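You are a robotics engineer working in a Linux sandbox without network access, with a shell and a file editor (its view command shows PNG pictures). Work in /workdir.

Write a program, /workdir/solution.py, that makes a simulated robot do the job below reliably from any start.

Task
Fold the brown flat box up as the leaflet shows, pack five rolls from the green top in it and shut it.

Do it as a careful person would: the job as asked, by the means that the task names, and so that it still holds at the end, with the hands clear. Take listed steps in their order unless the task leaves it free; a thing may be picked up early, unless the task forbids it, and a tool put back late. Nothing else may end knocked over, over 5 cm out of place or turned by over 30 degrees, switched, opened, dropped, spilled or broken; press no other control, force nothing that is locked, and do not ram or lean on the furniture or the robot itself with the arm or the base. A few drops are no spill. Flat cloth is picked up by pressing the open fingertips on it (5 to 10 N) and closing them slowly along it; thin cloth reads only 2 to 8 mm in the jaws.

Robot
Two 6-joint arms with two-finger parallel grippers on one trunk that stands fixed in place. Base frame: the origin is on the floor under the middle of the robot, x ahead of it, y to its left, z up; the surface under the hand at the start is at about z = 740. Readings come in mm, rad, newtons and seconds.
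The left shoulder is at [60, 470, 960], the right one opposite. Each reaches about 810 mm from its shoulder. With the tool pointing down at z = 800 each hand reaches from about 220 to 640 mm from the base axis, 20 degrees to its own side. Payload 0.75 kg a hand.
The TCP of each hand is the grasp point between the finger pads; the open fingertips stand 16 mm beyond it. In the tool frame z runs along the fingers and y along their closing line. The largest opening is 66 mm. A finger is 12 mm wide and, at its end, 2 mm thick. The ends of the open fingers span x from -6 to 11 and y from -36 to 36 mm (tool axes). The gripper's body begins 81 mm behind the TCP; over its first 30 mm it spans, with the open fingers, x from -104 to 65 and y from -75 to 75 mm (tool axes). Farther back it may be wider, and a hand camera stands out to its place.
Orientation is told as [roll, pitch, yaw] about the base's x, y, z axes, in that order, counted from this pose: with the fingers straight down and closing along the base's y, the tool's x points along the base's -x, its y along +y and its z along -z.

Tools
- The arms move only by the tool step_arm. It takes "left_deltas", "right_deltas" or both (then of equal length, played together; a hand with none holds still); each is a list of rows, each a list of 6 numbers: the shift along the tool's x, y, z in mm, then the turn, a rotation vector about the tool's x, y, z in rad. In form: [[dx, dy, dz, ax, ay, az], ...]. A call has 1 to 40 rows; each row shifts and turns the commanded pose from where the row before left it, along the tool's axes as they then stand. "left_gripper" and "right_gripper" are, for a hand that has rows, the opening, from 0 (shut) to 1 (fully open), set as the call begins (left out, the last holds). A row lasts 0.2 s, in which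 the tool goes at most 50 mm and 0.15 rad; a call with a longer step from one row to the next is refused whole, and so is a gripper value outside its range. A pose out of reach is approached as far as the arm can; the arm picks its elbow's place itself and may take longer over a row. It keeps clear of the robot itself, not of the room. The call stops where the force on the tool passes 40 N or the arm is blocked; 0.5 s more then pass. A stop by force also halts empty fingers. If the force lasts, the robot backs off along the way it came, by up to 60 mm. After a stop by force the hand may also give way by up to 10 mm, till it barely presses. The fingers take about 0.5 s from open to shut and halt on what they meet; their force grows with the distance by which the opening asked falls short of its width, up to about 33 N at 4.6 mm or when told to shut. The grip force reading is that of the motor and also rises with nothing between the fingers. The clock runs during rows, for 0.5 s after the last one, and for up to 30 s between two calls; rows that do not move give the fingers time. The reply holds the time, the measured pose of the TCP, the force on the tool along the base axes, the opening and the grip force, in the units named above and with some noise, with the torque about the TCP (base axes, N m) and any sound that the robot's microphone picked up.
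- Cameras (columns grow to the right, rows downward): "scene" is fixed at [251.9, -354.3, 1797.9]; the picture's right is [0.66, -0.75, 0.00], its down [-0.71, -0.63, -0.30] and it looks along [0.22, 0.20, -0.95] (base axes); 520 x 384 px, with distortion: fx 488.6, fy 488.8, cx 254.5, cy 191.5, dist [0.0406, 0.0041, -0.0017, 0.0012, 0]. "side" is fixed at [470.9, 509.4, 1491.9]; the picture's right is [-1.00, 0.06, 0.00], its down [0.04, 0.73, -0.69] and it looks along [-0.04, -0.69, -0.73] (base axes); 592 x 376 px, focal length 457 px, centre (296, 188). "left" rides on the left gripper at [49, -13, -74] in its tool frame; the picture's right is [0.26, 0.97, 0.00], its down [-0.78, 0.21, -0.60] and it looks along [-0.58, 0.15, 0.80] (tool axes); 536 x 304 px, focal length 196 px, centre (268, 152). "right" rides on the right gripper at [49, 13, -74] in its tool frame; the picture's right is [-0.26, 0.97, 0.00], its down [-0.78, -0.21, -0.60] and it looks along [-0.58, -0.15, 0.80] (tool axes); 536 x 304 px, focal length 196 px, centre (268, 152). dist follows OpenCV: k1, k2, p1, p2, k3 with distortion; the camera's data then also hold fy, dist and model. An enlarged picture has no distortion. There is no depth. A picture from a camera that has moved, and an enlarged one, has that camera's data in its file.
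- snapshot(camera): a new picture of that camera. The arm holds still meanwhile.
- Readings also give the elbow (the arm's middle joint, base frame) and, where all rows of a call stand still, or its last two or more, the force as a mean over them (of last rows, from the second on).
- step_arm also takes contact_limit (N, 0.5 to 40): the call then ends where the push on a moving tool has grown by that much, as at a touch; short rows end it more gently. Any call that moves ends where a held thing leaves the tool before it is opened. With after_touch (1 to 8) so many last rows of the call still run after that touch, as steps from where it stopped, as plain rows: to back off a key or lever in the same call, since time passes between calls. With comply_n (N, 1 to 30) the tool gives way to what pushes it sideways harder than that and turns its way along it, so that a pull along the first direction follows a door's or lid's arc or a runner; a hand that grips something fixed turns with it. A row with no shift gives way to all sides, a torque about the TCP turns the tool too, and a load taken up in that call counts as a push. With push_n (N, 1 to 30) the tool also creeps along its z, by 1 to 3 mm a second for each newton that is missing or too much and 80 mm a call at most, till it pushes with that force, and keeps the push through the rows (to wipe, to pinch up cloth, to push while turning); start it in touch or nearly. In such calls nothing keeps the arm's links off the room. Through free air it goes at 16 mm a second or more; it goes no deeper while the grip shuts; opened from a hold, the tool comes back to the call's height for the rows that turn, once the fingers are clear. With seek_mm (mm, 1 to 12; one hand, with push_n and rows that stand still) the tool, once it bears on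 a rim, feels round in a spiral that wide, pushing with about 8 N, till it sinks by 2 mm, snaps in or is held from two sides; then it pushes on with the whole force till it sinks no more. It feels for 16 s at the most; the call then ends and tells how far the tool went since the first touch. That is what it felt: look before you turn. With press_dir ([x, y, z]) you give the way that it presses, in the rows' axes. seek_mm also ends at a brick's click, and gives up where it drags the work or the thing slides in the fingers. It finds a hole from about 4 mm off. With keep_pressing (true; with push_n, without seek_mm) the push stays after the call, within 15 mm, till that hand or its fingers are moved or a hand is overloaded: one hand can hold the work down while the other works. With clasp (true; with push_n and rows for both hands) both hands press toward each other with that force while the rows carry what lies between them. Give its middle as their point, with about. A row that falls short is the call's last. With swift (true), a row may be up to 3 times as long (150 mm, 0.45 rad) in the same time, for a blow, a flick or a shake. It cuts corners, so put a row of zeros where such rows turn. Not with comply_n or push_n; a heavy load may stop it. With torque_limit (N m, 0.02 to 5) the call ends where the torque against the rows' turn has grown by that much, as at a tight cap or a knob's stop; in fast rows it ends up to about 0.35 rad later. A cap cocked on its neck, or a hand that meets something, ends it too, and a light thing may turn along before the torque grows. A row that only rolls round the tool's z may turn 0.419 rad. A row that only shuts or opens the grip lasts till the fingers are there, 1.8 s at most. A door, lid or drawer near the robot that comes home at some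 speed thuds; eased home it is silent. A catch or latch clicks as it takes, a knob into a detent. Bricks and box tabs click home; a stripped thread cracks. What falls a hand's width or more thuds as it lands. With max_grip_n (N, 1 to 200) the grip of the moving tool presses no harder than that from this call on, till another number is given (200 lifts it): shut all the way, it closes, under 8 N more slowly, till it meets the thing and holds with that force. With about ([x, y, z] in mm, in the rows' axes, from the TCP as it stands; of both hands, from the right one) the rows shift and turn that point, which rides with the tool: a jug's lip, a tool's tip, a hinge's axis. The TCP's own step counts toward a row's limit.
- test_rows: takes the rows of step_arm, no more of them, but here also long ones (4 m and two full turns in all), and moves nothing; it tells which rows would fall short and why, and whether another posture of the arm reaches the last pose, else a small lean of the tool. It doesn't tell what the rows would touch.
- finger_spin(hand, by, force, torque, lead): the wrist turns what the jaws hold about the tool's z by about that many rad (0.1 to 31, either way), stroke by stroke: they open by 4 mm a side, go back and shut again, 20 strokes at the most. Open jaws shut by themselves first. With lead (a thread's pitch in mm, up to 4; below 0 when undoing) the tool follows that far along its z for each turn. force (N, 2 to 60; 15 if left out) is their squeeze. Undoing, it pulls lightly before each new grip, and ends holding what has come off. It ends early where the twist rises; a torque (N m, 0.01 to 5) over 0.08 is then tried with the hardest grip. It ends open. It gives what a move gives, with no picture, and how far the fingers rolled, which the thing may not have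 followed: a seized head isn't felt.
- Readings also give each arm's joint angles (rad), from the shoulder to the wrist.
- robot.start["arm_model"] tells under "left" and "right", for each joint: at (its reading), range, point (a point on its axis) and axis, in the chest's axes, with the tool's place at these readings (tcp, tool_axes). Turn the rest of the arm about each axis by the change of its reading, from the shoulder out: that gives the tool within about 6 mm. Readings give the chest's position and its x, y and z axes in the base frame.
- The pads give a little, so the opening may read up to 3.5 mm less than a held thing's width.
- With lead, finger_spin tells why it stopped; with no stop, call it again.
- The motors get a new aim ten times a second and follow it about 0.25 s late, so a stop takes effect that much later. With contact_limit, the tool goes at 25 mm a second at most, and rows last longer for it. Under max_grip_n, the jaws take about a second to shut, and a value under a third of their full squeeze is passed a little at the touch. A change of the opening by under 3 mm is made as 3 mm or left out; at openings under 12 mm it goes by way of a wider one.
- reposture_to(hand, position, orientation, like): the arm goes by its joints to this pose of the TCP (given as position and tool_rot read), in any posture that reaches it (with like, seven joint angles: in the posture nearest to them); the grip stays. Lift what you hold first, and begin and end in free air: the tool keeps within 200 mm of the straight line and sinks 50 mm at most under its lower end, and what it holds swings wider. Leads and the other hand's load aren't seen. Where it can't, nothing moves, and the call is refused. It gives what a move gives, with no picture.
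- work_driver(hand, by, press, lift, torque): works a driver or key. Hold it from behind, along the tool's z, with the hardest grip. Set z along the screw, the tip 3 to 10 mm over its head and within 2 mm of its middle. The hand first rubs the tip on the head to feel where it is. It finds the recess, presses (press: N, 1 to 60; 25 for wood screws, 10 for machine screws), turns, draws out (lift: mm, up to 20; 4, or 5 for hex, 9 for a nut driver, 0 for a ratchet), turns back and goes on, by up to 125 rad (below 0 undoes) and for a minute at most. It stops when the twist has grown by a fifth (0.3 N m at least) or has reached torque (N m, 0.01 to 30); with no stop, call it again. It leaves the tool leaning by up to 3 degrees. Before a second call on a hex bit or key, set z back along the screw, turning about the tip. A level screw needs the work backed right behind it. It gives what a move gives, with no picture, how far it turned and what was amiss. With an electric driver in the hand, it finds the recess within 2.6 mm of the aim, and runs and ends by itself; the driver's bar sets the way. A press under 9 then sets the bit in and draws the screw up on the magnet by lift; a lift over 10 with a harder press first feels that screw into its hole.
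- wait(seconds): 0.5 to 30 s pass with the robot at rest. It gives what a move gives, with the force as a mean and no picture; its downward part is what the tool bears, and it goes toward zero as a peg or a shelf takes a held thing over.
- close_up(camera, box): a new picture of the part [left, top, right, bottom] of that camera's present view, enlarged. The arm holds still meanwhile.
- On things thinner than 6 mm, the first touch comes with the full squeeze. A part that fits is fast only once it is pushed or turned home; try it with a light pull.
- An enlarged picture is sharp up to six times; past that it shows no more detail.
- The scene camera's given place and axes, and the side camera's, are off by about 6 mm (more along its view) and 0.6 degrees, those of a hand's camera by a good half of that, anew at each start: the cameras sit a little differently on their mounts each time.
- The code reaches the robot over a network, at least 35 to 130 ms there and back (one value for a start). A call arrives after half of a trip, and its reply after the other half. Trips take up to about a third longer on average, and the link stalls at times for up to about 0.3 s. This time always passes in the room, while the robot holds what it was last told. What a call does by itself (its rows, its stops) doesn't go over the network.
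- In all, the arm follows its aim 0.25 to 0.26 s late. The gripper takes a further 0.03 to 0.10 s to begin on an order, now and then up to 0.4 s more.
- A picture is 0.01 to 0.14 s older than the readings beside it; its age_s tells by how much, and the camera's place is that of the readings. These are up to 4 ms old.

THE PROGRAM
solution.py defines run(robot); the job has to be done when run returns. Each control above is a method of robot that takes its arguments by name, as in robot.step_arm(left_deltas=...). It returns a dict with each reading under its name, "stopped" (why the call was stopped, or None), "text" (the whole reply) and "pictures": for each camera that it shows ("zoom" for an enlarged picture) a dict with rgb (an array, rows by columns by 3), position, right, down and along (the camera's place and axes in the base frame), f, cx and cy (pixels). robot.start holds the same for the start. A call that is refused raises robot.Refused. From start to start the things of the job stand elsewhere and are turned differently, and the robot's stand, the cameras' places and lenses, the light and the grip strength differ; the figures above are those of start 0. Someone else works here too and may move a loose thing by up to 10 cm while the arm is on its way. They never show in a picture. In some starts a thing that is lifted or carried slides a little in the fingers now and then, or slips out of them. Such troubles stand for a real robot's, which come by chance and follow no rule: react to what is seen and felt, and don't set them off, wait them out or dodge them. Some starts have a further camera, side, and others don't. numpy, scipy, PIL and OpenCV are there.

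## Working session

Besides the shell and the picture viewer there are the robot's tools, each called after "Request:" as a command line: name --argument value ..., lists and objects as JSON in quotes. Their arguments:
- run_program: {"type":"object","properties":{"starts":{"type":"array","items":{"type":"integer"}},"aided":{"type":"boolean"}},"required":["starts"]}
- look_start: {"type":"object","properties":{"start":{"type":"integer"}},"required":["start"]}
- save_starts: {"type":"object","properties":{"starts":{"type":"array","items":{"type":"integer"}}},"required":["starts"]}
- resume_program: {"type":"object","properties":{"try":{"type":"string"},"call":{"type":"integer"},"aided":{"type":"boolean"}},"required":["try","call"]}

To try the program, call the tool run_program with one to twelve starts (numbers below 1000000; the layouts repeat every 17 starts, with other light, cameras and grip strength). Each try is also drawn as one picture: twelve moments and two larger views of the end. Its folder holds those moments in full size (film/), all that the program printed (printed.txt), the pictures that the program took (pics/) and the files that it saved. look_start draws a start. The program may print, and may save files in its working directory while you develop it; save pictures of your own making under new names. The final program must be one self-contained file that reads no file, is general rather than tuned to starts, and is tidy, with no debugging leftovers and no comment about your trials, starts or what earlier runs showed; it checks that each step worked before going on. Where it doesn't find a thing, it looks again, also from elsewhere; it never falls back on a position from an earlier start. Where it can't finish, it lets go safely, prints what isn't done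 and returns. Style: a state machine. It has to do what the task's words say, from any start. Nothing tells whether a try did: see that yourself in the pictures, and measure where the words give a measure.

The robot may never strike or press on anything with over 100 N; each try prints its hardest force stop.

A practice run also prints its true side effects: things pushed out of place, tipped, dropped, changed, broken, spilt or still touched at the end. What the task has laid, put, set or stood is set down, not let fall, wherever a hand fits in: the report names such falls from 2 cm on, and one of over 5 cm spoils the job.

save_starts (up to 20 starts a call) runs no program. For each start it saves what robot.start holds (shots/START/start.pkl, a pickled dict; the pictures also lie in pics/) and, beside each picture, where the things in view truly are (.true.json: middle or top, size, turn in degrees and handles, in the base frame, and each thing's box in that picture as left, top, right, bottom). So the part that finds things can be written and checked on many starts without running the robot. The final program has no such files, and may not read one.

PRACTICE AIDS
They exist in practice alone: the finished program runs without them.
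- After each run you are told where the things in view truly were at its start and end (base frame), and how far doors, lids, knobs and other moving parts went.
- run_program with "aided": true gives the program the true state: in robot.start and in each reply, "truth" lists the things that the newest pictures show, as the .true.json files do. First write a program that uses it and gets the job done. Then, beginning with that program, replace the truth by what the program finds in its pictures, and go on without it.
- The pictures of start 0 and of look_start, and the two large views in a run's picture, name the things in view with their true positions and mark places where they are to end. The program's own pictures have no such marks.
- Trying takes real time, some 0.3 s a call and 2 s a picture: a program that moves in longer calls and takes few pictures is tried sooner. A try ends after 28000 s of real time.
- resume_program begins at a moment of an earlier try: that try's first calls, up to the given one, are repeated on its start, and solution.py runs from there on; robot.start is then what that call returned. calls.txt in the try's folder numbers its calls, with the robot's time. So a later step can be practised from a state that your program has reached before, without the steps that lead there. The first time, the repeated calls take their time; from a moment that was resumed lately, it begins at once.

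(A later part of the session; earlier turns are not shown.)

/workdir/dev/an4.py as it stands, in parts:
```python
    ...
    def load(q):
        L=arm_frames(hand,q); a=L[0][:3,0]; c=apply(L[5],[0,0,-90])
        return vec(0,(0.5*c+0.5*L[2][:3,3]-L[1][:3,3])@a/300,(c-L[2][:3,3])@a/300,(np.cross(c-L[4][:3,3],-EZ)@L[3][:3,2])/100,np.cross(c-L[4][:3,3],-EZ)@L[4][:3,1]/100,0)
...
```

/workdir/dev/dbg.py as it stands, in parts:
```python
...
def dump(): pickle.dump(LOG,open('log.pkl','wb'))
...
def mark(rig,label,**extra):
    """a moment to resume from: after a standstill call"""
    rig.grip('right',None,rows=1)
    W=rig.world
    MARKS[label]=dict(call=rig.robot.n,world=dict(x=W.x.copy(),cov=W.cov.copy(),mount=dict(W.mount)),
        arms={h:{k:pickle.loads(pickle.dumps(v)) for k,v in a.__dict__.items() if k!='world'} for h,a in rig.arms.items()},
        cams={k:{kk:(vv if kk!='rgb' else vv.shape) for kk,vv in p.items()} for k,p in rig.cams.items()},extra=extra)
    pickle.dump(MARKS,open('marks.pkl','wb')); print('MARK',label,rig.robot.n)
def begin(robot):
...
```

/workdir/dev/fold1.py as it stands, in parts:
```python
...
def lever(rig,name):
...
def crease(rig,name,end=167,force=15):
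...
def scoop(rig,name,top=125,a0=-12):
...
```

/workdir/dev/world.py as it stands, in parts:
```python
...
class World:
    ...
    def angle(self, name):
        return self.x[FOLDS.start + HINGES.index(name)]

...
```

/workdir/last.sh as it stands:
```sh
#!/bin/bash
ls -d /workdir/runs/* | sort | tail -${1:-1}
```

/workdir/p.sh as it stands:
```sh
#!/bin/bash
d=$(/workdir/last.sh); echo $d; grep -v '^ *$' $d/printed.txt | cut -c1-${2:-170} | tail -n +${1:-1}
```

```bash
cd /workdir/dev; cat ear.py front.py two.py e16.py
```

```text
from fold1 import *
def face_points(name,z,step=2.0):
    c=np.array(PANELS[name][3],np.float32)
    lo,hi=c.min(0),c.max(0)
    g=np.array([(u,v) for u in np.linspace(lo[0],hi[0],int((hi[0]-lo[0])/step)+1) for v in np.linspace(lo[1],hi[1],int((hi[1]-lo[1])/step)+1)])
    g=g[[cv2.pointPolygonTest(c,(float(u),float(v)),True)>-0.01 for u,v in g]]
    return np.column_stack([g,np.full(len(g),z)])
def gap_for(points,pose,s):
    """opening at which the outer finger meets the points; pose is that of shut jaws on the pin"""
    p=apply(inverse(pose),points); t=TIP_Z-p[:,2]
    ok=(t>0)&(p[:,0]>-2.1-0.35*t)&(p[:,0]<7.2+0.22*t)
    return (s*p[ok,1]-0.087*t[ok]).max() if ok.any() else 0.0
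def corner(name):
    s=1 if 'far' in name else -1; e=1 if 'front' in name else -1
    return vec(s*106.5,e*78.2,CARD/2),e*EY,-s*EX
def ear_stage(rig,name,psi,rho,P=12,roll=5,lean=0,wend=3):
    W=rig.world; A=rig.arms[h]; th0=W.angle(name); O,X,Y=corner(name)
    way=lambda g:cos(g)*X+sin(g)*Y
    pin=O+rho*way(psi)
    face=face_points(name,-CARD/2)
    def ear(t): return panel_frames({**W.angles(),name:t})[name]
    def pose(g,w,s,z=ZP,a=roll):
        c=way(g); H=frame(np.column_stack([c,np.cross(EZ,c),EZ]),pin)
        k=np.sign(np.cross(c,EZ)@way(psi))
        return jaws(H,(0,0,z),a,w,s,k*lean)
    def tip_on_ear(g):
        top=apply(ear(th0),vec(np.sign(O[0])*157.7,O[1],0))
        p=apply(inverse(ear(th0)),vec(*(pin+64*way(g))[:2],top[2]))
        return abs(p[1])-78.2 if p[1]*O[1]>0 else -99,-p[2]
    g0=max(g for g in range(-120,90) if tip_on_ear(g)[1]>11 and 5<tip_on_ear(g)[0]<45)
    B=W.box()
    s=min((1,-1),key=lambda s:max(abs(A.joints(B@pose(g,30,s))[5]) for g in (g0,psi-90)))
    print('EAR',name,round(th0),'g0',g0,np.round(tip_on_ear(g0)))
    up=A.pose.copy(); up[2,3]=max(up[2,3],840)
    rig.move(h,[up,B@pose(g0,64,s,85,2),B@pose(g0,64,s,66,2)],64,max_grip_n=200); relook(rig); B=W.box()
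    rig.move(h,B@pose(g0,64,s,60,2),settle=1)
    rig.send(h,A.commands([B@pose(g0,64,s,4,3)],15,0.1)+A.commands([B@pose(g0,64,s,ZP+0.5,3)],3,0.1)+A.commands([B@pose(g0,64,s,ZP,3)],0.3,0.1,P,-s*32))
    tell(rig,'down',B@pose(g0,0,s,0,0)@frame(np.column_stack([s*EY,s*EX,-EZ]),(TIP_X,0,TIP_Z)),s,name)
    def step(t,extra=0):
        g=min((t+psi)/2-90,g0+(t-th0)*1.0)
        w=max(gap_for(apply(ear(t),face),pose(g,0,s),s)+extra,wend)
        w=min(w,64)
        rig.move(h,B@pose(g,w,s),w,step=4,twist=0.11,press=P,at=-s*w/2,max_grip_n=20)
        tell(rig,f't{t:.0f} g{g:.0f} w{w:.0f}',B@pose(g,0,s,0,0)@frame(np.column_stack([s*EY,s*EX,-EZ]),(TIP_X,0,TIP_Z)),s,name)
        return g,w
    for t in np.linspace(th0,psi,5)[1:]: step(t)
    rest=0.59*(psi-15)
    step(psi-22)
    if psi>120: step(psi-45)
    g,w=step(rest,3)
    rig.move(h,[B@pose(g,w,s,3),B@pose(g,w,s,70)],step=20,free=False); sync(rig); say(rig,'up')

def ear_squeeze(rig,name,r=34,depth=36):
    W=rig.world; A=rig.arms[h]; th0=W.angle(name); O,X,Y=corner(name); side=name.split()[0]+' side'
    a=W.angle(side); up=cos(a)*-Y+sin(a)*EZ; Yn=sin(a)*Y+cos(a)*EZ
    way=lambda g:cos(g)*X+sin(g)*Yn
    def pose(t,s,z=53-depth):
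        half=(180-t)/2; mid=O+r*cos(half)*way(180-half)+z*up; c=way(90-half)
        R=np.column_stack([np.cross(s*c,-up),s*c,-up])
        return frame(R,mid-R@vec(TIP_X,0,TIP_Z))
    B=W.box()
    s=min((1,-1),key=lambda s:max(abs(A.joints(B@pose(t,s))[5]) for t in (th0,180)))
    print('EARSQ',name,round(th0))
    top=A.pose.copy(); top[2,3]=max(top[2,3],840)
    r0=r; r=min(r,25/sin((180-th0)/2)-12*0.8)
    rig.move(h,[top,B@pose(th0,s,85),B@pose(th0,s,66)],66,max_grip_n=200); relook(rig); B=W.box()
    rig.move(h,B@pose(th0,s,62),settle=1)
    rig.move(h,B@pose(th0,s),step=12,settle=1); say(rig,'down')
    for t in np.linspace(th0,180,6):
        w=2*(r+10)*sin((180-t)/2)
        rig.move(h,B@pose(t,s),w,step=6,free=False,max_grip_n=20); say(rig,f't{t:.0f} w{w:.0f}')
    rig.move(h,B@pose(100,s),66,free=False); say(rig,'open')
    rig.move(h,B@pose(100,s,75),free=False); say(rig,'up'); sync(rig)
from ear import *
def xz(a): return vec(cos(a),0,sin(a))
def chain(b,lip,r):
    return 52.9*xz(b)+7*xz(b+lip/2)+r*xz(b+lip)+vec(0,0,ZP-0.8)
def angles3(rig):
    t=truth(rig.reply); return ' '.join(f'{brief(k)}={t[k]:.0f}' for k in ('front','rim','inner','near side','far side','near front ear','far front ear') if k in t)
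def scoop_front(rig,a0=-12,top=132):
    W=rig.world; A=rig.arms[h]; b0=W.angle('front'); th=W.angle('rim')+W.angle('inner')
    g=min(chain(b0,th,50.5)[2]-1.5,22)
    def pose(H,b,lip,a,w,s):
        tip=chain(b,lip,50.5)+1.35*xz(b+lip-90)+g*xz(a-90)
        return jaws(H,tip-w*xz(a),a,w,s)
    need=lambda t:(g*math.tan(math.radians(90+a0-t))+2.7/max(sin(t-a0),0.3))
    w=min(need(b0+th)+14,66)
    print('SCOOP FRONT',round(b0),round(th),round(g),round(w))
    H,s=hover(rig,'front',lambda H,s,z:shift(0,0,z)@pose(H@shift(6,0,0),b0,th,a0,w,s),w,g+18)
    rig.move(h,[shift(0,0,g)@pose(H@shift(6,0,0),b0,th,a0,w,s),pose(H@shift(6,0,0),b0,th,a0,w,s)],step=12,settle=1); tell(rig,'astride '+angles3(rig),H,s,'inner')
    for t in np.linspace(b0+th,90+a0,4):
        w=need(t)
        rig.move(h,pose(H,b0,t-b0,a0,w,s),w-3 if t<89+a0 else 0,step=12,free=False); tell(rig,f't{t:.0f} w{w:.0f} '+angles3(rig),H,s,'inner')
    w=2
    def go(path,press,label):
        rig.move(h,[pose(H,b,l,b+l-90,w,s) for b,l in path],free=False,press=press,step=10,twist=0.08); tell(rig,label+' '+angles3(rig),H,s,'inner')
    go([(b0,l) for l in np.linspace(90+a0-b0,top,6)],6,'lip')
    for b in (30,60,75,88):
        go([(b,140-b)],9,f'front{b}')
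    go([(70,56),(46,62)],0,'back')
    rig.grip(h,30,rows=1); rig.move(h,A.pose@shift(0,0,-40)); tell(rig,'up '+angles3(rig),H,s,'inner'); sync(rig)
def roll_over(rig,r=36):
    W=rig.world; A=rig.arms[h]; b0=W.angle('front'); l0=W.angle('rim')+W.angle('inner')
    def pose(H,b,lip,a,w,s,off=0):
        d=b+lip; back=90+a+24.7
        corner=chain(b,lip,50.5)+1.35*xz(d-90)-(50.5-r)*xz(max(d,back))+off*xz(back-90)
        return jaws(H,corner+3*xz(a)*np.clip((195+a-d)/30,0,1),a,w,s)
    print('ROLL OVER',round(b0),round(l0))
    H,s=hover(rig,'front',lambda H,s,z:shift(0,0,z)@pose(H,b0,l0,25,66,s,12),66,25)
    rig.move(h,pose(H,b0,l0,25,66,s,6),step=12,settle=1); tell(rig,'at '+angles3(rig),H,s,'inner')
    for b,l,a,P in ((b0,l0,25,0),(55,85,22,4),(68,105,10,7),(80,125,0,9)):
        rig.move(h,pose(H,b,l,a,66,s),step=6,twist=0.06,free=False,press=P,at=-s*33); tell(rig,f'b{b:.0f} l{l:.0f} '+angles3(rig),H,s,'inner')
    for b,l,P in ((84,130,9),(88,145,8),(90,160,6),(90,172,3),(90,180,2)):
        p=pose(H,b,l,0,66,s); inner=apply(inverse(H)@p,vec(TIP_X,-s*33,TIP_Z))
        w=chain(b,0,0)[0]-7*cos(b)+1.35-inner[0]
        rig.move(h,pose(H,b,l,0,w,s),w if l<180 else 0,step=5,free=False,press=P,at=-s*w/2,max_grip_n=30); tell(rig,f'b{b:.0f} l{l:.0f} w{w:.0f} '+angles3(rig),H,s,'inner')
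    rig.grip(h,40,rows=1); tell(rig,'open '+angles3(rig),H,s,'inner'); rig.move(h,shift(0,0,70)@A.pose); tell(rig,'up '+angles3(rig),H,s,'inner'); sync(rig)
FLAP['front']=(52.9,0)
from front import *
def travel(rig,goal,w=None,z=870,**o):
    A=rig.arms[h]; a=A.pose.copy(); a[2,3]=max(a[2,3],z); b=goal.copy(); b[2,3]=max(b[2,3],z)
    qa,qb=A.joints(a),joints_for(h,b)
    if abs(qb[3])>2: qb=joints_for(h,b,np.zeros(6))
    way=[frame(arm_frames(h,qa+k*(qb-qa))[-1][:3,:3],a[:3,3]+k*(b[:3,3]-a[:3,3])) for k in np.linspace(0,1,7)]
    rig.move(h,way+[goal],w,step=45,twist=0.13,**o)
def slide(rig,goal,name='near side',v=0):
    use('right'); W=rig.world; A=rig.arms[h]; th=W.angle(name)
    H0=hinge_frame(name,{},v); s=best_sign(A,W.box()@H0); t=max(th,84)
    def pose(B,w,z=0): return shift(0,0,z)@astride(B@H0,36,t,t-90,w,s)
    up=A.pose.copy(); up[2,3]=max(up[2,3],870)
    rig.move(h,[up,pose(W.box(),40,70),pose(W.box(),40,45)],40,max_grip_n=200); relook(rig); B=W.box()
    rig.move(h,pose(B,40),step=15,settle=1); rig.move(h,pose(B,2),0,free=False)
    rig.move(h,[pose(between(B,goal,k),2,1.5) for k in np.linspace(0,1,6)]+[pose(goal,2)],free=False,step=20,twist=0.06)
    rig.grip(h,40,rows=1); rig.move(h,pose(goal,40,70))
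    W.x[POSE]=*goal[:2,3],yaw_of(goal); relook(rig); print('slid',W.x[:2],np.degrees(W.x[2]))
def hand_at(p,toward,tilt,spin=0):
    """fingers tilted toward an azimuth; spin 0: the camera looks that way"""
    return frame(turn_deg(EZ,toward)@turn_deg(-EY,tilt)@turn_deg(EZ,spin)@DOWN,p)
def calibrate_left(rig):
    use('left'); W=rig.world; A=rig.arms[h]; c=apply(W.box(),vec(0,150,0))
    rig.move(h,frame(DOWN,(300,200,950)),66)
    for d,z,az,tilt,spin in (((-20,90),130,-80,20,0),((-90,70),110,-60,15,-45),((20,70),100,-70,35,50),((-50,40),90,-75,40,-70)):
        rig.move(h,hand_at(c+vec(*d,z),az,tilt,spin)); print(relook(rig),np.degrees(W.x[JOINT_OFFSET['left']]),A.miss())
def grasp_pose(A,p,spin=0):
    az=math.degrees(math.atan2(*(p-SHOULDER[A.hand])[1::-1]))
    for tilt in range(0,50,5):
        T=hand_at(p,az,tilt,spin)
        if np.linalg.norm(apply(shift(0,0,80)@T,vec(0,0,-HAND))-SHOULDER[A.hand])<590: return T
def move_roll(rig,hand,p,q):
    use(hand); A=rig.arms[h]; T=grasp_pose(A,vec(*p[:2],TABLE_Z+19)); G=frame(turn(EZ*(math.atan2(*(vec(*q,0)-SHOULDER[h])[1::-1])-math.atan2(*(T[:3,3]-SHOULDER[h])[1::-1])))@T[:3,:3],(*q,TABLE_Z+20))
    T=T@shift(-TIP_X,0,-6*(T[2,2]>-0.95))
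    rig.move(h,[shift(0,0,70)@T,shift(0,0,30)@T],66,settle=1,max_grip_n=200); rig.move(h,T,step=15,settle=1); rig.grip(h,0); print('roll w',A.width)
    rig.move(h,[shift(0,0,60)@T,shift(0,0,60)@G,G],settle=1); rig.grip(h,66,rows=1); rig.move(h,shift(0,0,70)@G)
def pin(rig,hand,u,v,toward,tilt=30,P=24):
    use(hand); A=rig.arms[h]; B=rig.world.box()
    def T(z):
        t=hand_at((0,0,0),toward,tilt,180); return B@frame(t[:3,:3],vec(u,v,z)-t[:3,:3]@vec(-2.1,0,TIP_Z))
    travel(rig,T(90),50,max_grip_n=200); rig.move(h,T(10),step=25,settle=1)
    rig.send(h,A.commands([T(2)],4,0.1)+A.commands([T(1)],0.3,0.1,P)); say(rig,'pinned',h)
    return T
def unpin(rig,hand,T):
    use(hand); A=rig.arms[h]
    rig.send(h,A.commands([T(5)],2,0.1)+A.commands([T(110)],30,0.1))
def two_tips(H,a,b,s):
    """outer fingertip at a, inner at b"""
    d=a-b; w=np.linalg.norm(d)
    return jaws(H,b,math.degrees(math.atan2(d[2],d[0])),w,s),w
def front_job(rig):
    W=rig.world; T=pin(rig,'right',0,-35,90)
    use('left'); A=rig.arms[h]; lip=W.angle('rim')+W.angle('inner'); H=place(rig,'front'); s=best_sign(A,H)
    def outer(p,a,w=66): return jaws(H,p-w*xz(a),a,w,s)
    travel(rig,outer(vec(110,0,40),-35),66); relook(rig); H=place(rig,'front')
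    rig.move(h,[outer(vec(80,0,12),-35),outer(vec(62,0,3),-35)],step=12,settle=2); tell(rig,'near '+angles3(rig),H,s,'front')
    rig.move(h,outer(vec(56,0,0),-35),step=4,free=False,press=3,at=s*33); tell(rig,'down '+angles3(rig),H,s,'front')
    def on_wall(b): return outer(np.interp(b,(0,25,92),(48,48,48))*xz(b)+1.35*xz(b-90)+vec(0,0,1.5),np.interp(b,(0,45),(-35,-40)))
    for bs in ((0,),(5,10,20,30,45),(55,65,75,85,96)):
        rig.move(h,[on_wall(b) for b in bs],step=4,free=False); tell(rig,f'b{bs[-1]} '+angles3(rig),H,s,'front')
    rig.move(h,[on_wall(b) for b in (80,65,50)]+[shift(0,0,0)@H@shift(25,0,0)@inverse(H)@on_wall(45)],step=8,free=False); tell(rig,'off '+angles3(rig),H,s,'front')
    rig.move(h,H@shift(60,0,30)@inverse(H)@on_wall(45)); sync(rig)
    mark(rig,'raised',T=None)
def roll_left(rig,r=33):
    use('left'); W=rig.world; A=rig.arms[h]; b0=W.angle('front'); l0=W.angle('rim')+W.angle('inner')
    H=place(rig,'front')@shift(0,0,0); s=best_sign(A,H); H=H@shift(0,15*np.sign(H[0,1])*-1,0)
    lean=max((-15,15),key=lambda l:jaws(H,(0,0,0),0,0,s,l)[0,2])
    def tip(b,l,off=0):
        rim=min(l-5,88); p=52.9*xz(b)+7*xz(b+rim)+r*xz(b+l)
        return p+(1.35+off)*xz(b+l-90)+3*EX*np.clip((190-b-l)/40,0,1)
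    def pose(p,a,w): return jaws(H,p,a,w,s,lean)
    rig.move(h,[pose(tip(b0,l0,30),-20,66),pose(tip(b0,l0,8),-20,66)],66,step=15,settle=1); tell(rig,'at '+angles3(rig),H,s,'front')
    for path in (((b0,l0),(58,79),(70,90)),((78,94),(86,98))):
        rig.move(h,[pose(tip(b,l),-20,66) for b,l in path],step=4,free=False,settle=1,tolerance=3); tell(rig,f'{path[-1]} '+angles3(rig),H,s,'front')
    for l,a in ((105,-20),(122,-15),(140,-10),(155,-6),(168,-3),(180,0)):
        p=tip(90,l); w=(1.35-p[0])/cos(a)
        rig.move(h,pose(p,a,w),w if l<180 else 0,step=4,twist=0.06,free=False,press=np.interp(l,(100,180),(6,2)),at=-s*w/2,max_grip_n=200); tell(rig,f'l{l:.0f} w{w:.0f} p{p[0]:.0f},{p[2]:.0f} '+angles3(rig),H,s,'front')
    rig.grip(h,40,rows=1); tell(rig,'open '+angles3(rig),H,s,'front'); rig.move(h,shift(0,0,70)@A.pose); tell(rig,'up '+angles3(rig),H,s,'front'); sync(rig)
from two import *
def run(robot):
  try:
    rig=begin(robot); W=rig.world
    front_job(rig)
    roll_left(rig)
    mark(rig,'rolled')
  finally:
    dump(); print(' '*2600)
```

View /workdir/start0/pics/000_scene.png

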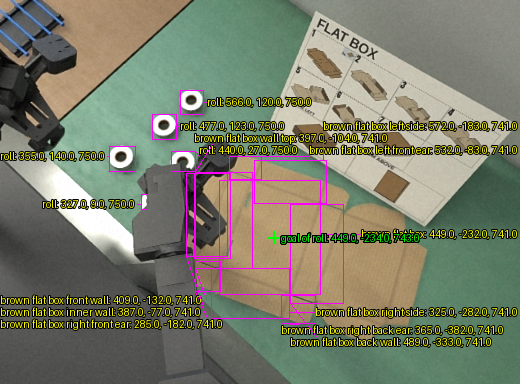

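```bash
cd /workdir; ls; ls runs | tail -5; ls runs/030*; ls runs/030*/film; ./p.sh 1 200 | tail -40; cat shots/2/pics/000_scene.true.json | head -c 5000
```

```text
dev
last.sh
p.sh
pics
runs
shots
solution.py
start0
tmp
026_start2
027_start2
028_start2
029_start2
030_start2
calls.txt
film
film.png
log.pkl
marks.pkl
pics
printed.txt
solution.py
00_691s.png
01_691s.png
02_691s.png
03_729s.png
04_729s.png
05_729s.png
06_729s.png
07_729s.png
08_729s.png
09_740s.png
10_740s.png
11_740s.png
/workdir/runs/030_start2
703 pinned: tips[-24.  -31.8   3.5][ 25.8 -31.    4.5] w49.8 g0.0 F[-3.  4. 33.] FBE=68 FFE=67 FS=74 front=0 NBE=66 NFE=72 NS=80 387 -103 741 0 0
near front=0 rim=62 inner=5 NS=80 NFE=72 FFE=67: in 8,40.7 out 61,3 a-35 w65.7 g0 F10,5 th=0.5 box 387 -103 0
down front=0 rim=62 inner=5 NS=80 NFE=72 FFE=67: in 4,37.8 out 58,1 a-35 w65.7 g0 F18,17 th=0.5 box 387 -103 0
b0 front=1 rim=62 inner=5 NS=80 NFE=72 FFE=67: in -1,37.9 out 53,0 a-35 w66.1 g1 F16,8 th=0.6 box 387 -103 0
b45 front=38 rim=62 inner=5 NS=79 NFE=72 FFE=67: in -10,74.3 out 41,32 a-39 w66.1 g1 F5,-7 th=37.5 box 387 -103 0
b96 front=91 rim=52 inner=4 NS=74 NFE=106 FFE=108: in -52,96.5 out -2,54 a-40 w65.7 g0 F15,7 th=90.9 box 387 -104 0
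off front=44 rim=52 inner=4 NS=74 NFE=72 FFE=69: in 9,81.2 out 59,39 a-40 w65.7 g0 F-9,-6 th=43.5 box 387 -104 0
MARK raised 499
at front=44 rim=52 inner=4 NS=74 FS=72 NFE=72: in 45,76.6 out 107,54 a-20 w65.7 g0 F11,1 th=43.5 box 387 -104 0
(70, 90) front=75 rim=75 inner=6 NS=73 NFE=101 FFE=102: in -19,69.5 out 43,46 a-21 w66.1 g1 F-5,10 th=75.4 box 387 -104 0
(86, 98) front=94 rim=74 inner=6 NS=82 NFE=132 FFE=134: in -40,59.9 out 22,37 a-21 w66.1 g1 F1,11 th=93.9 box 387 -104 0
l105 w43 p-39,46 front=92 rim=81 inner=9 NS=89 NFE=135 FFE=137: in -38,55.8 out 2,41 a-20 w42.6 g0 F20,18 th=91.8 box 387 -104 0
l122 w38 p-36,37 front=92 rim=81 inner=9 NS=89 NFE=135 FFE=137: in -38,55.7 out -1,45 a-16 w38.4 g0 F24,22 th=91.7 box 387 -104 0
l140 w31 p-29,29 front=92 rim=82 inner=9 NS=90 NFE=136 FFE=138: in -38,55.3 out -2,48 a-12 w36.9 g18 F26,23 th=91.7 box 387 -104 0
l155 w24 p-22,24 front=92 rim=82 inner=9 NS=90 NFE=136 FFE=138: in -38,55.2 out -2,50 a-8 w36.5 g30 F25,24 th=91.7 box 387 -104 0
l168 w17 p-15,21 front=92 rim=83 inner=9 NS=90 NFE=136 FFE=139: in -38,55.3 out -2,51 a-6 w36.1 g30 F19,23 th=91.7 box 387 -104 0
l180 w10 p-8,20 front=92 rim=83 inner=9 NS=91 NFE=137 FFE=139: in -36,55.0 out -2,53 a-4 w33.8 g32 F17,24 th=91.7 box 387 -104 0
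open front=92 rim=83 inner=9 NS=91 NFE=137 FFE=139: in -36,54.9 out 3,53 a-3 w38.8 g0 F7,26 th=91.8 box 387 -105 0
up front=52 rim=63 inner=5 NS=80 FS=81 NFE=81: in -38,130.5 out 2,128 a-3 w39.5 g0 F3,-8 th=51.6 box 387 -105 0
MARK rolled 513
{"time_s": 0.0, "things": [{"name": "brown flat box", "centre": [435.0, -249.0, 741.0], "size": [213.0, 163.0, 3.0], "yaw": 179.0, "tilt": 0, "foot_top_z": [740.0, 743.0], "box": [230, 167, 328, 259]}, {"name": "roll", "centre": [347.0, 76.0, 750.0], "size": [54.0, 53.0, 20.0], "yaw": -33.0, "tilt": 0, "foot_top_z": [740.0, 760.0], "box": [174, 131, 194, 152]}, {"name": "brown flat box inside", "top": [435.0, -250.0, 743.0], "size": [186.0, 126.0], "yaw": 179.0}, {"name": "roll", "centre": [310.0, -24.0, 750.0], "size": [54.0, 53.0, 20.0], "yaw": -65.0, "tilt": 0, "foot_top_z": [740.0, 760.0], "box": [184, 165, 204, 186]}, {"name": "roll", "centre": [440.0, -20.0, 750.0], "size": [54.0, 53.0, 20.0], "yaw": 10.0, "tilt": 0, "foot_top_z": [740.0, 760.0], "box": [220, 138, 240, 158]}, {"name": "roll", "centre": [447.0, 82.0, 750.0], "size": [54.0, 53.0, 20.0], "yaw": 29.0, "tilt": 0, "foot_top_z": [740.0, 760.0], "box": [201, 110, 220, 131]}, {"name": "roll", "centre": [556.0, 22.0, 750.0], "size": [54.0, 53.0, 20.0], "yaw": 82.0, "tilt": 0, "foot_top_z": [740.0, 760.0], "box": [245, 104, 263, 124]}, {"name": "brown flat box right side", "centre": [302.0, -246.0, 741.0], "moves": "turns", "axis": [0.02, 1.0, 0.0], "pivot": [329.0, -247.0, 741.0], "now": 0.0, "shut_open": [90.0, 0.0], "box": [216, 212, 266, 270]}, {"name": "brown flat box front wall", "centre": [437.0, -140.0, 741.0], "moves": "turns", "axis": [1.0, -0.02, 0.0], "pivot": [437.0, -167.0, 741.0], "now": -0.0, "shut_open": [90.0, 0.0], "box": [219, 161, 292, 211]}, {"name":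 "brown flat box back wall", "centre": [433.0, -357.0, 741.0], "moves": "turns", "axis": [-1.0, 0.02, 0.0], "pivot": [434.0, -330.0, 741.0], "now": -0.0, "shut_open": [90.0, 0.0], "box": [267, 213, 341, 275]}, {"name": "brown flat box right front ear", "centre": [304.0, -139.0, 741.0], "handles": [[309.0, -116.0, 741.0]], "moves": "turns", "axis": [1.0, -0.02, 0.0], "pivot": [303.0, -168.0, 741.0], "now": -0.0, "shut_open": [90.0, 0.0], "box": [207, 196, 230, 223]}, {"name": "brown flat box wall top", "centre": [438.0, -111.0, 741.0], "moves": "turns", "axis": [1.0, -0.02, 0.0], "pivot": [438.0, -114.0, 741.0], "now": -0.0, "shut_open": [90.0, 0.0], "box": [219, 185, 232, 196]}, {"name": "brown flat box right back ear", "centre": [300.0, -354.0, 741.0], "handles": [[304.0, -376.0, 741.0]], "moves": "turns", "axis": [-1.0, 0.02, 0.0], "pivot": [300.0, -324.0, 741.0], "now": 0.0, "shut_open": [90.0, 0.0], "box": [250, 259, 278, 286]}, {"name": "brown flat box inner wall", "centre": [438.0, -81.0, 741.0], "handles": [[439.0, -63.0, 741.0]], "moves": "turns", "axis": [1.0, -0.02, 0.0], "pivot": [438.0, -107.0, 741.0], "now": -0.0, "shut_open": [90.0, 0.0], "box": [209, 148, 253, 193]}, {"name": "brown flat box left side", "centre": [568.0, -251.0, 741.0], "moves": "turns", "axis": [-0.02, -1.0, 0.0], "pivot": [542.0, -251.0, 741.0], "now": 0.0, "shut_open": [90.0, 0.0], "box": [293, 157, 343, 212]}, {"name": "brown flat box left front ear", "centre": [570.0, -144.0, 741.0], "handles": [[560.0, -121.0, 741.0]], "moves": "turns", "axis": [1.0, -0.02, 0.0], "pivot": [570.0, -173.0, 741.0], "now": -0.0, "shut_open": [90.0, 0.0], "box": [289, 152, 307, 167]}]}
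```

View /workdir/runs/030_start2/film.png

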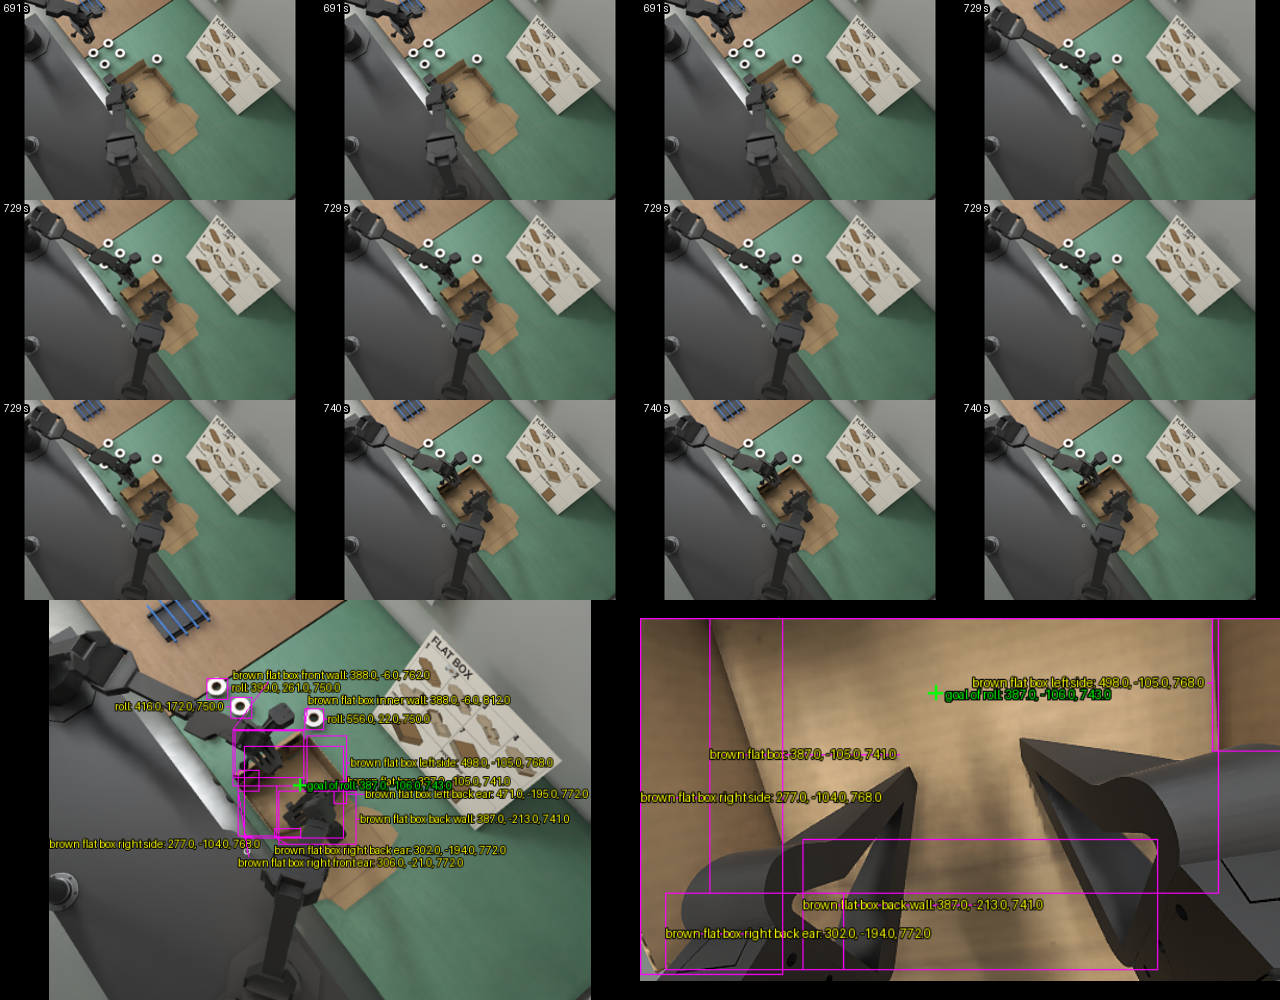

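```bash
cd /workdir; ls pics tmp | head -80; python3 - <<'E'
import json
d=json.load(open('/workdir/shots/2/pics/000_scene.true.json'))
for t in d['things']:
    if 'now' in t: print(t['name'],t['shut_open'],t.get('handles'),t['pivot'])
    else: print(t)
E
ls runs/00[2-6]*/ | head -60
```

```text
pics:

tmp:
a.png
b.png
blank.png
cal14.pkl
m.png
m1.png
m2.png
{'name': 'brown flat box', 'centre': [435.0, -249.0, 741.0], 'size': [213.0, 163.0, 3.0], 'yaw': 179.0, 'tilt': 0, 'foot_top_z': [740.0, 743.0], 'box': [230, 167, 328, 259]}
{'name': 'roll', 'centre': [347.0, 76.0, 750.0], 'size': [54.0, 53.0, 20.0], 'yaw': -33.0, 'tilt': 0, 'foot_top_z': [740.0, 760.0], 'box': [174, 131, 194, 152]}
{'name': 'brown flat box inside', 'top': [435.0, -250.0, 743.0], 'size': [186.0, 126.0], 'yaw': 179.0}
{'name': 'roll', 'centre': [310.0, -24.0, 750.0], 'size': [54.0, 53.0, 20.0], 'yaw': -65.0, 'tilt': 0, 'foot_top_z': [740.0, 760.0], 'box': [184, 165, 204, 186]}
{'name': 'roll', 'centre': [440.0, -20.0, 750.0], 'size': [54.0, 53.0, 20.0], 'yaw': 10.0, 'tilt': 0, 'foot_top_z': [740.0, 760.0], 'box': [220, 138, 240, 158]}
{'name': 'roll', 'centre': [447.0, 82.0, 750.0], 'size': [54.0, 53.0, 20.0], 'yaw': 29.0, 'tilt': 0, 'foot_top_z': [740.0, 760.0], 'box': [201, 110, 220, 131]}
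{'name': 'roll', 'centre': [556.0, 22.0, 750.0], 'size': [54.0, 53.0, 20.0], 'yaw': 82.0, 'tilt': 0, 'foot_top_z': [740.0, 760.0], 'box': [245, 104, 263, 124]}
brown flat box right side [90.0, 0.0] None [329.0, -247.0, 741.0]
brown flat box front wall [90.0, 0.0] None [437.0, -167.0, 741.0]
brown flat box back wall [90.0, 0.0] None [434.0, -330.0, 741.0]
brown flat box right front ear [90.0, 0.0] [[309.0, -116.0, 741.0]] [303.0, -168.0, 741.0]
brown flat box wall top [90.0, 0.0] None [438.0, -114.0, 741.0]
brown flat box right back ear [90.0, 0.0] [[304.0, -376.0, 741.0]] [300.0, -324.0, 741.0]
brown flat box inner wall [90.0, 0.0] [[439.0, -63.0, 741.0]] [438.0, -107.0, 741.0]
brown flat box left side [90.0, 0.0] None [542.0, -251.0, 741.0]
brown flat box left front ear [90.0, 0.0] [[560.0, -121.0, 741.0]] [570.0, -173.0, 741.0]
runs/002_start4/:
box_a.png
box_all.png
box_b.png
box_c.png
box_d.png
calls.txt
film
film.png
leaf_a.png
leaf_all.png
leaf_b.png
leaf_c.png
leaf_d.png
pics
printed.txt
solution.py

runs/003_start15/:
calls.txt
film
film.png
g0.png
g0t.png
g1.png
g1t.png
g2.png
g2t.png
g3.png
g3t.png
log.pkl
pics
printed.txt
solution.py

runs/004_start14/:
calls.txt
film
film.png
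log.pkl
pics
printed.txt
solution.py

runs/005_start14/:
calls.txt
film
film.png
log.pkl
pics
printed.txt
solution.py

runs/006_start14/:
a0.png
a1.png
a2.png
a3_20.png
a3_30.png
a3_8.png
```

View /workdir/runs/002_start4/leaf_all.png

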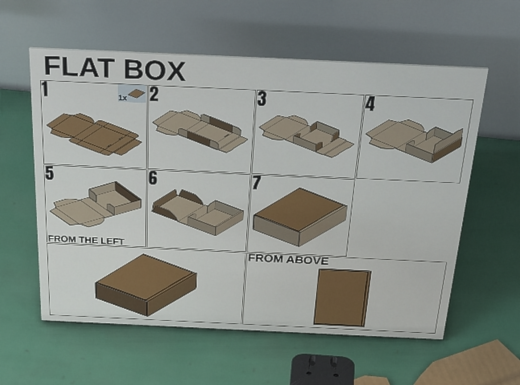

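View /workdir/tmp/blank.png

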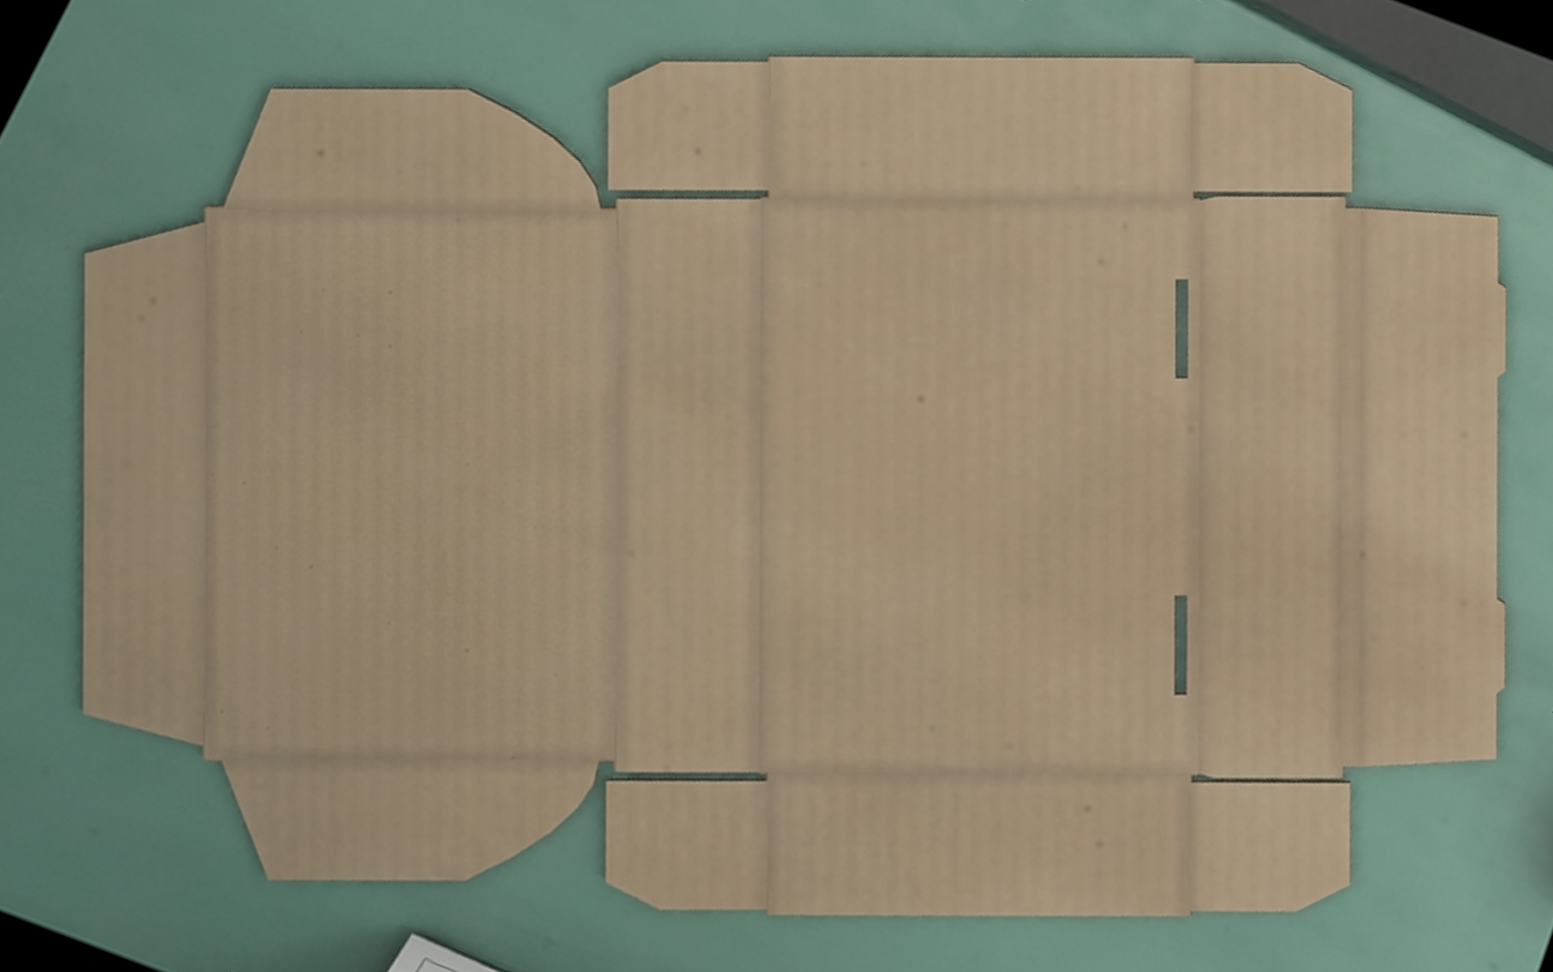

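```bash
cd /workdir/dev; cat e7.py e10.py e12.py e14.py e15.py; cat > e17.py <<'E'
from two import *
def side(rig,name,end):
    W=rig.world
    for k in range(6):
        if W.angle(name)>=13: break
        lever(rig,name)
    scoop(rig,name)
    crease(rig,name,end=end,force=18)
def run(robot):
  try:
    rig=begin(robot); W=rig.world
    side(rig,'near side',173)
    mark(rig,'near')
    side(rig,'far side',173)
    mark(rig,'sides')
  finally:
    dump(); print(' '*2600)
E
python3 build.py + fold1 ear front two e17 19@station
```

```text
from fold1 import *
def run(robot):
  try:
    rig=begin(robot); W=rig.world
    for name,x,n in (('far side',410,1),('near side',435,1),('far wing',420,1),('tuck',420,1)):
        goto_station(rig,flat_frame(x,-335,0))
        for k in range(4):
            if W.angle(name)<12: lever(rig,name)
        mark(rig,name)
        scoop(rig,name)
  finally:
    dump(); print(' '*2600)
from fold1 import *
def wait(rig,t):
    rig.reply=rig.robot.wait(seconds=t)
def run(robot):
  try:
    rig=begin(robot); W=rig.world; A=rig.arms[h]
    name='near side'; L=53.2; r=L-14
    def trial(top,hold):
        th=W.angle(name); a0=th-90
        H,s=hover(rig,name,lambda H,s,z:shift(0,0,z-L)@astride(H,L,th,a0,30,s),30,L+18)
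        rig.move(h,astride(H,r,th,a0,30,s),step=12,settle=1)
        rig.grip(h,0)
        rig.move(h,[astride(H,r,t,t-90,2,s) for t in np.linspace(th,top,8)],free=False,press=1)
        t1=truth(rig.reply).get(name)
        if hold: wait(rig,hold)
        t2=truth(rig.reply).get(name)
        back=th if top>th else th-0.3*(th-top)
        rig.move(h,[astride(H,r,t,t-90,2,s) for t in np.linspace(top,back,8)],free=False)
        t3=truth(rig.reply).get(name)
        rig.grip(h,30); t4=truth(rig.reply).get(name)
        rig.move(h,shift(0,0,35)@astride(H,L,back,back-90,30,s)); t5=truth(rig.reply).get(name)
        wait(rig,10); t6=truth(rig.reply).get(name); relook(rig)
        print('from',th,'to',t1,'hold',hold,t2,'back',t3,'open',t4,'up',t5,'later',t6,truth(rig.reply)['box'])
    relook(rig)
    for top,hold in ((120,0),(140,0),(140,30),(140,30),(70,0),(60,0),(50,0),(120,0),(120,30),(130,0)):
        trial(top,hold)
  finally:
    dump(); print(' '*2600)
from ear import *
def run(robot):
  try:
    rig=begin(robot); W=rig.world
    for name in ('near front ear','far front ear','far back ear','near back ear'):
        ear_stage(rig,name,116,31)
        ear_stage(rig,name,141,43,wend=2)
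        mark(rig,name)
    shot(rig,'ears')
    for name in ('near back ear','far back ear'):
        ear_squeeze(rig,name)
  finally:
    dump(); print(' '*2600)
from front import *
def run(robot):
  try:
    rig=begin(robot); W=rig.world; A=rig.arms[h]
    th=68; H=place(rig,'front'); s=best_sign(A,H)
    def pose(H,w,z): return shift(0,0,z)@jaws(H,chain(0,th,28)-w/2*xz(th-90),th-90,w,s)
    rig.move(h,[pose(H,30,80),pose(H,30,0)@shift(0,0,-40)],30); relook(rig); H=place(rig,'front')
    rig.move(h,pose(H,30,0),settle=1); rig.grip(h,0)
    for z in (0,10,20,35,50,80,120,170):
        rig.move(h,pose(H,2,z),free=False,step=8)
        r=rig.robot.snapshot(camera='side'); t=truth(r); r=rig.robot.snapshot(camera='scene'); t.update(truth(r))
        print(z,' '.join(f'{brief(k)}={t[k]:.1f}' for k in ('inner','rim','front','back','lid','tuck') if k in t),t.get('box'))
    for t in r['truth']:
        if 'now' in t: print(t['name'][15:],t['centre'],t['pivot'],t['now'],t['shut_open'])
  finally:
    dump(); print(' '*2600)
from two import *
def run(robot):
  try:
    rig=begin(robot); W=rig.world
    slide(rig,flat_frame(400,-260,0))
    rig.move('right',frame(DOWN,(350,-420,950)))
    calibrate_left(rig)
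    for p,q in (((347,76),(300,260)),((447,82),(400,260)),((310,-24),(310,170)),((440,-20),(420,170))):
        move_roll(rig,'left',p,q)
    rig.move('left',frame(DOWN,(300,250,950)))
    slide(rig,flat_frame(385,-100,0))
    mark(rig,'B')
    front_job(rig)
    mark(rig,'rolled')
  finally:
    dump(); print(' '*2600)
resume 019_start2 18
```

Request:
resume_program --try "019_start2" --call 18 --aided true

```text
start 2: the program crashed; ended at 150 s after 81 calls; force stops 1, the hardest at 50 N; side effects: none; picture: runs/031_start2/film.png
truly, at the start (base frame, mm): brown flat box middle [435.0, -249.0, 741.0], turned 179.0 degrees; roll middle [347.0, 76.0, 750.0], turned -33.0 degrees; brown flat box inside top [435.0, -250.0, 743.0], turned 179.0 degrees; roll middle [310.0, -24.0, 750.0], turned -65.0 degrees; roll middle [440.0, -20.0, 750.0], turned 10.0 degrees; roll middle [447.0, 82.0, 750.0], turned 29.0 degrees; roll middle [556.0, 22.0, 750.0], turned 82.0 degrees; brown flat box right side middle [302.0, -246.0, 741.0], turned to 0.0 degrees (shut 90.0, open 0.0); brown flat box front wall middle [437.0, -140.0, 741.0], turned to -0.0 degrees (shut 90.0, open 0.0); brown flat box back wall middle [433.0, -357.0, 741.0], turned to -0.0 degrees (shut 90.0, open 0.0); brown flat box right front ear middle [304.0, -139.0, 741.0], turned to -0.0 degrees (shut 90.0, open 0.0); brown flat box wall top middle [438.0, -111.0, 741.0], turned to -0.0 degrees (shut 90.0, open 0.0); brown flat box right back ear middle [300.0, -354.0, 741.0], turned to 0.0 degrees (shut 90.0, open 0.0); brown flat box inner wall middle [438.0, -81.0, 741.0], turned to -0.0 degrees (shut 90.0, open 0.0); brown flat box left side middle [568.0, -251.0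, 741.0], turned to 0.0 degrees (shut 90.0, open 0.0); brown flat box left front ear middle [570.0, -144.0, 741.0], turned to -0.0 degrees (shut 90.0, open 0.0)
truly, at the end (base frame, mm): brown flat box middle [452.0, -319.0, 742.0], turned 178.0 degrees; roll middle [347.0, 76.0, 750.0], turned -33.0 degrees; brown flat box inside top [452.0, -320.0, 743.0], turned 178.0 degrees; roll middle [310.0, -24.0, 750.0], turned -65.0 degrees; roll middle [440.0, -20.0, 750.0], turned 10.0 degrees; roll middle [447.0, 82.0, 750.0], turned 29.0 degrees; roll middle [556.0, 22.0, 750.0], turned 82.0 degrees; brown flat box left side middle [584.0, -324.0, 748.0], turned to 13.6 degrees (shut 90.0, open 0.0); brown flat box left front ear middle [589.0, -217.0, 748.0], turned to 0.4 degrees (shut 90.0, open 0.0); brown flat box front wall middle [457.0, -210.0, 742.0], turned to 0.1 degrees (shut 90.0, open 0.0); brown flat box left back ear middle [579.0, -432.0, 748.0], turned to 0.4 degrees (shut 90.0, open 0.0); brown flat box wall top middle [458.0, -181.0, 742.0], turned to 0.0 degrees (shut 90.0, open 0.0); box leaflet middle [791.0, -272.0, 873.0], turned -90.0 degrees; brown flat box inner wall middle [459.0, -151.0, 742.0], turned to 0.0 degrees (shut 90.0, open 0.0); brown flat box back wall middle [447.0, -427.0, 741.0], turned to -0.0 degrees (shut 90.0, open 0.0); brown flat box right side middle [342.0, -314.0, 768.0], turned to 83.3 degrees (shut 90.0, open 0.0)
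truly, parts that move: brown flat box right side turns from 90 (shut) to 0 (open) degrees: 0 at the start, 0 to 146 on the way, 83.3 at the end; brown flat box front wall turns from 90 (shut) to 0 (open) degrees: -0 at the start, -0 to 0.2 on the way, 0.1 at the end; brown flat box back wall turns from 90 (shut) to 0 (open) degrees: -0 at the start, -0.4 to 0.1 on the way, -0 at the end; brown flat box right front ear turns from 90 (shut) to 0 (open) degrees: -0 at the start, -23 to -0 on the way, -9 at the end; brown flat box wall top turns from 90 (shut) to 0 (open) degrees: -0 at the start, -0 to -0 on the way, 0 at the end; brown flat box right back ear turns from 90 (shut) to 0 (open) degrees: 0 at the start, -23.2 to 0.2 on the way, -9.1 at the end; brown flat box inner wall turns from 90 (shut) to 0 (open) degrees: -0 at the start, -0 to -0 on the way, 0 at the end; brown flat box left side turns from 90 (shut) to 0 (open) degrees: 0 at the start, 0 to 36.8 on the way, 13.6 at the end
                                                                                                                                                                                                                                                                                                                                                                                                                                                                                                                                                                                                                                                                                                                                                                                                                                                                                                                                                                                                                                                                                                                                                                                                                                                                                                                                                                 
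Traceback (most recent call last):
  File "solution.py", line 1164, in run
    side(rig,'far side',173)
    ~~~~^^^^^^^^^^^^^^^^^^^^
  File "solution.py", line 1157, in side
    scoop(rig,name)
    ~~~~~^^^^^^^^^^
  File "solution.py", line 934, in scoop
    H,s=hover(rig,name,lambda H,s,z:shift(0,0,z)@H@shift(6,0,0)@inverse(H)@edge_pose(H,L,th,a0,g,w,s),w,g+18)
        ~~~~~^^^^^^^^^^^^^^^^^^^^^^^^^^^^^^^^^^^^^^^^^^^^^^^^^^^^^^^^^^^^^^^^^^^^^^^^^^^^^^^^^^^^^^^^^^^^^^^^
  File "solution.py", line 836, in hover
    rig.move(h,goal,w,max_grip_n=200)
    ~~~~~~~~^^^^^^^^^^^^^^^^^^^^^^^^^
  File "solution.py", line 654, in move
    self.send(hand, arm.commands(poses if isinstance(poses, list) else [poses], step, twist, press, at), width, **options)
                    ~~~~~~~~~~~~^^^^^^^^^^^^^^^^^^^^^^^^^^^^^^^^^^^^^^^^^^^^^^^^^^^^^^^^^^^^^^^^^^^^^^^
  File "solution.py", line 577, in commands
    raise RuntimeError("out of reach")
RuntimeError: out of reach
```

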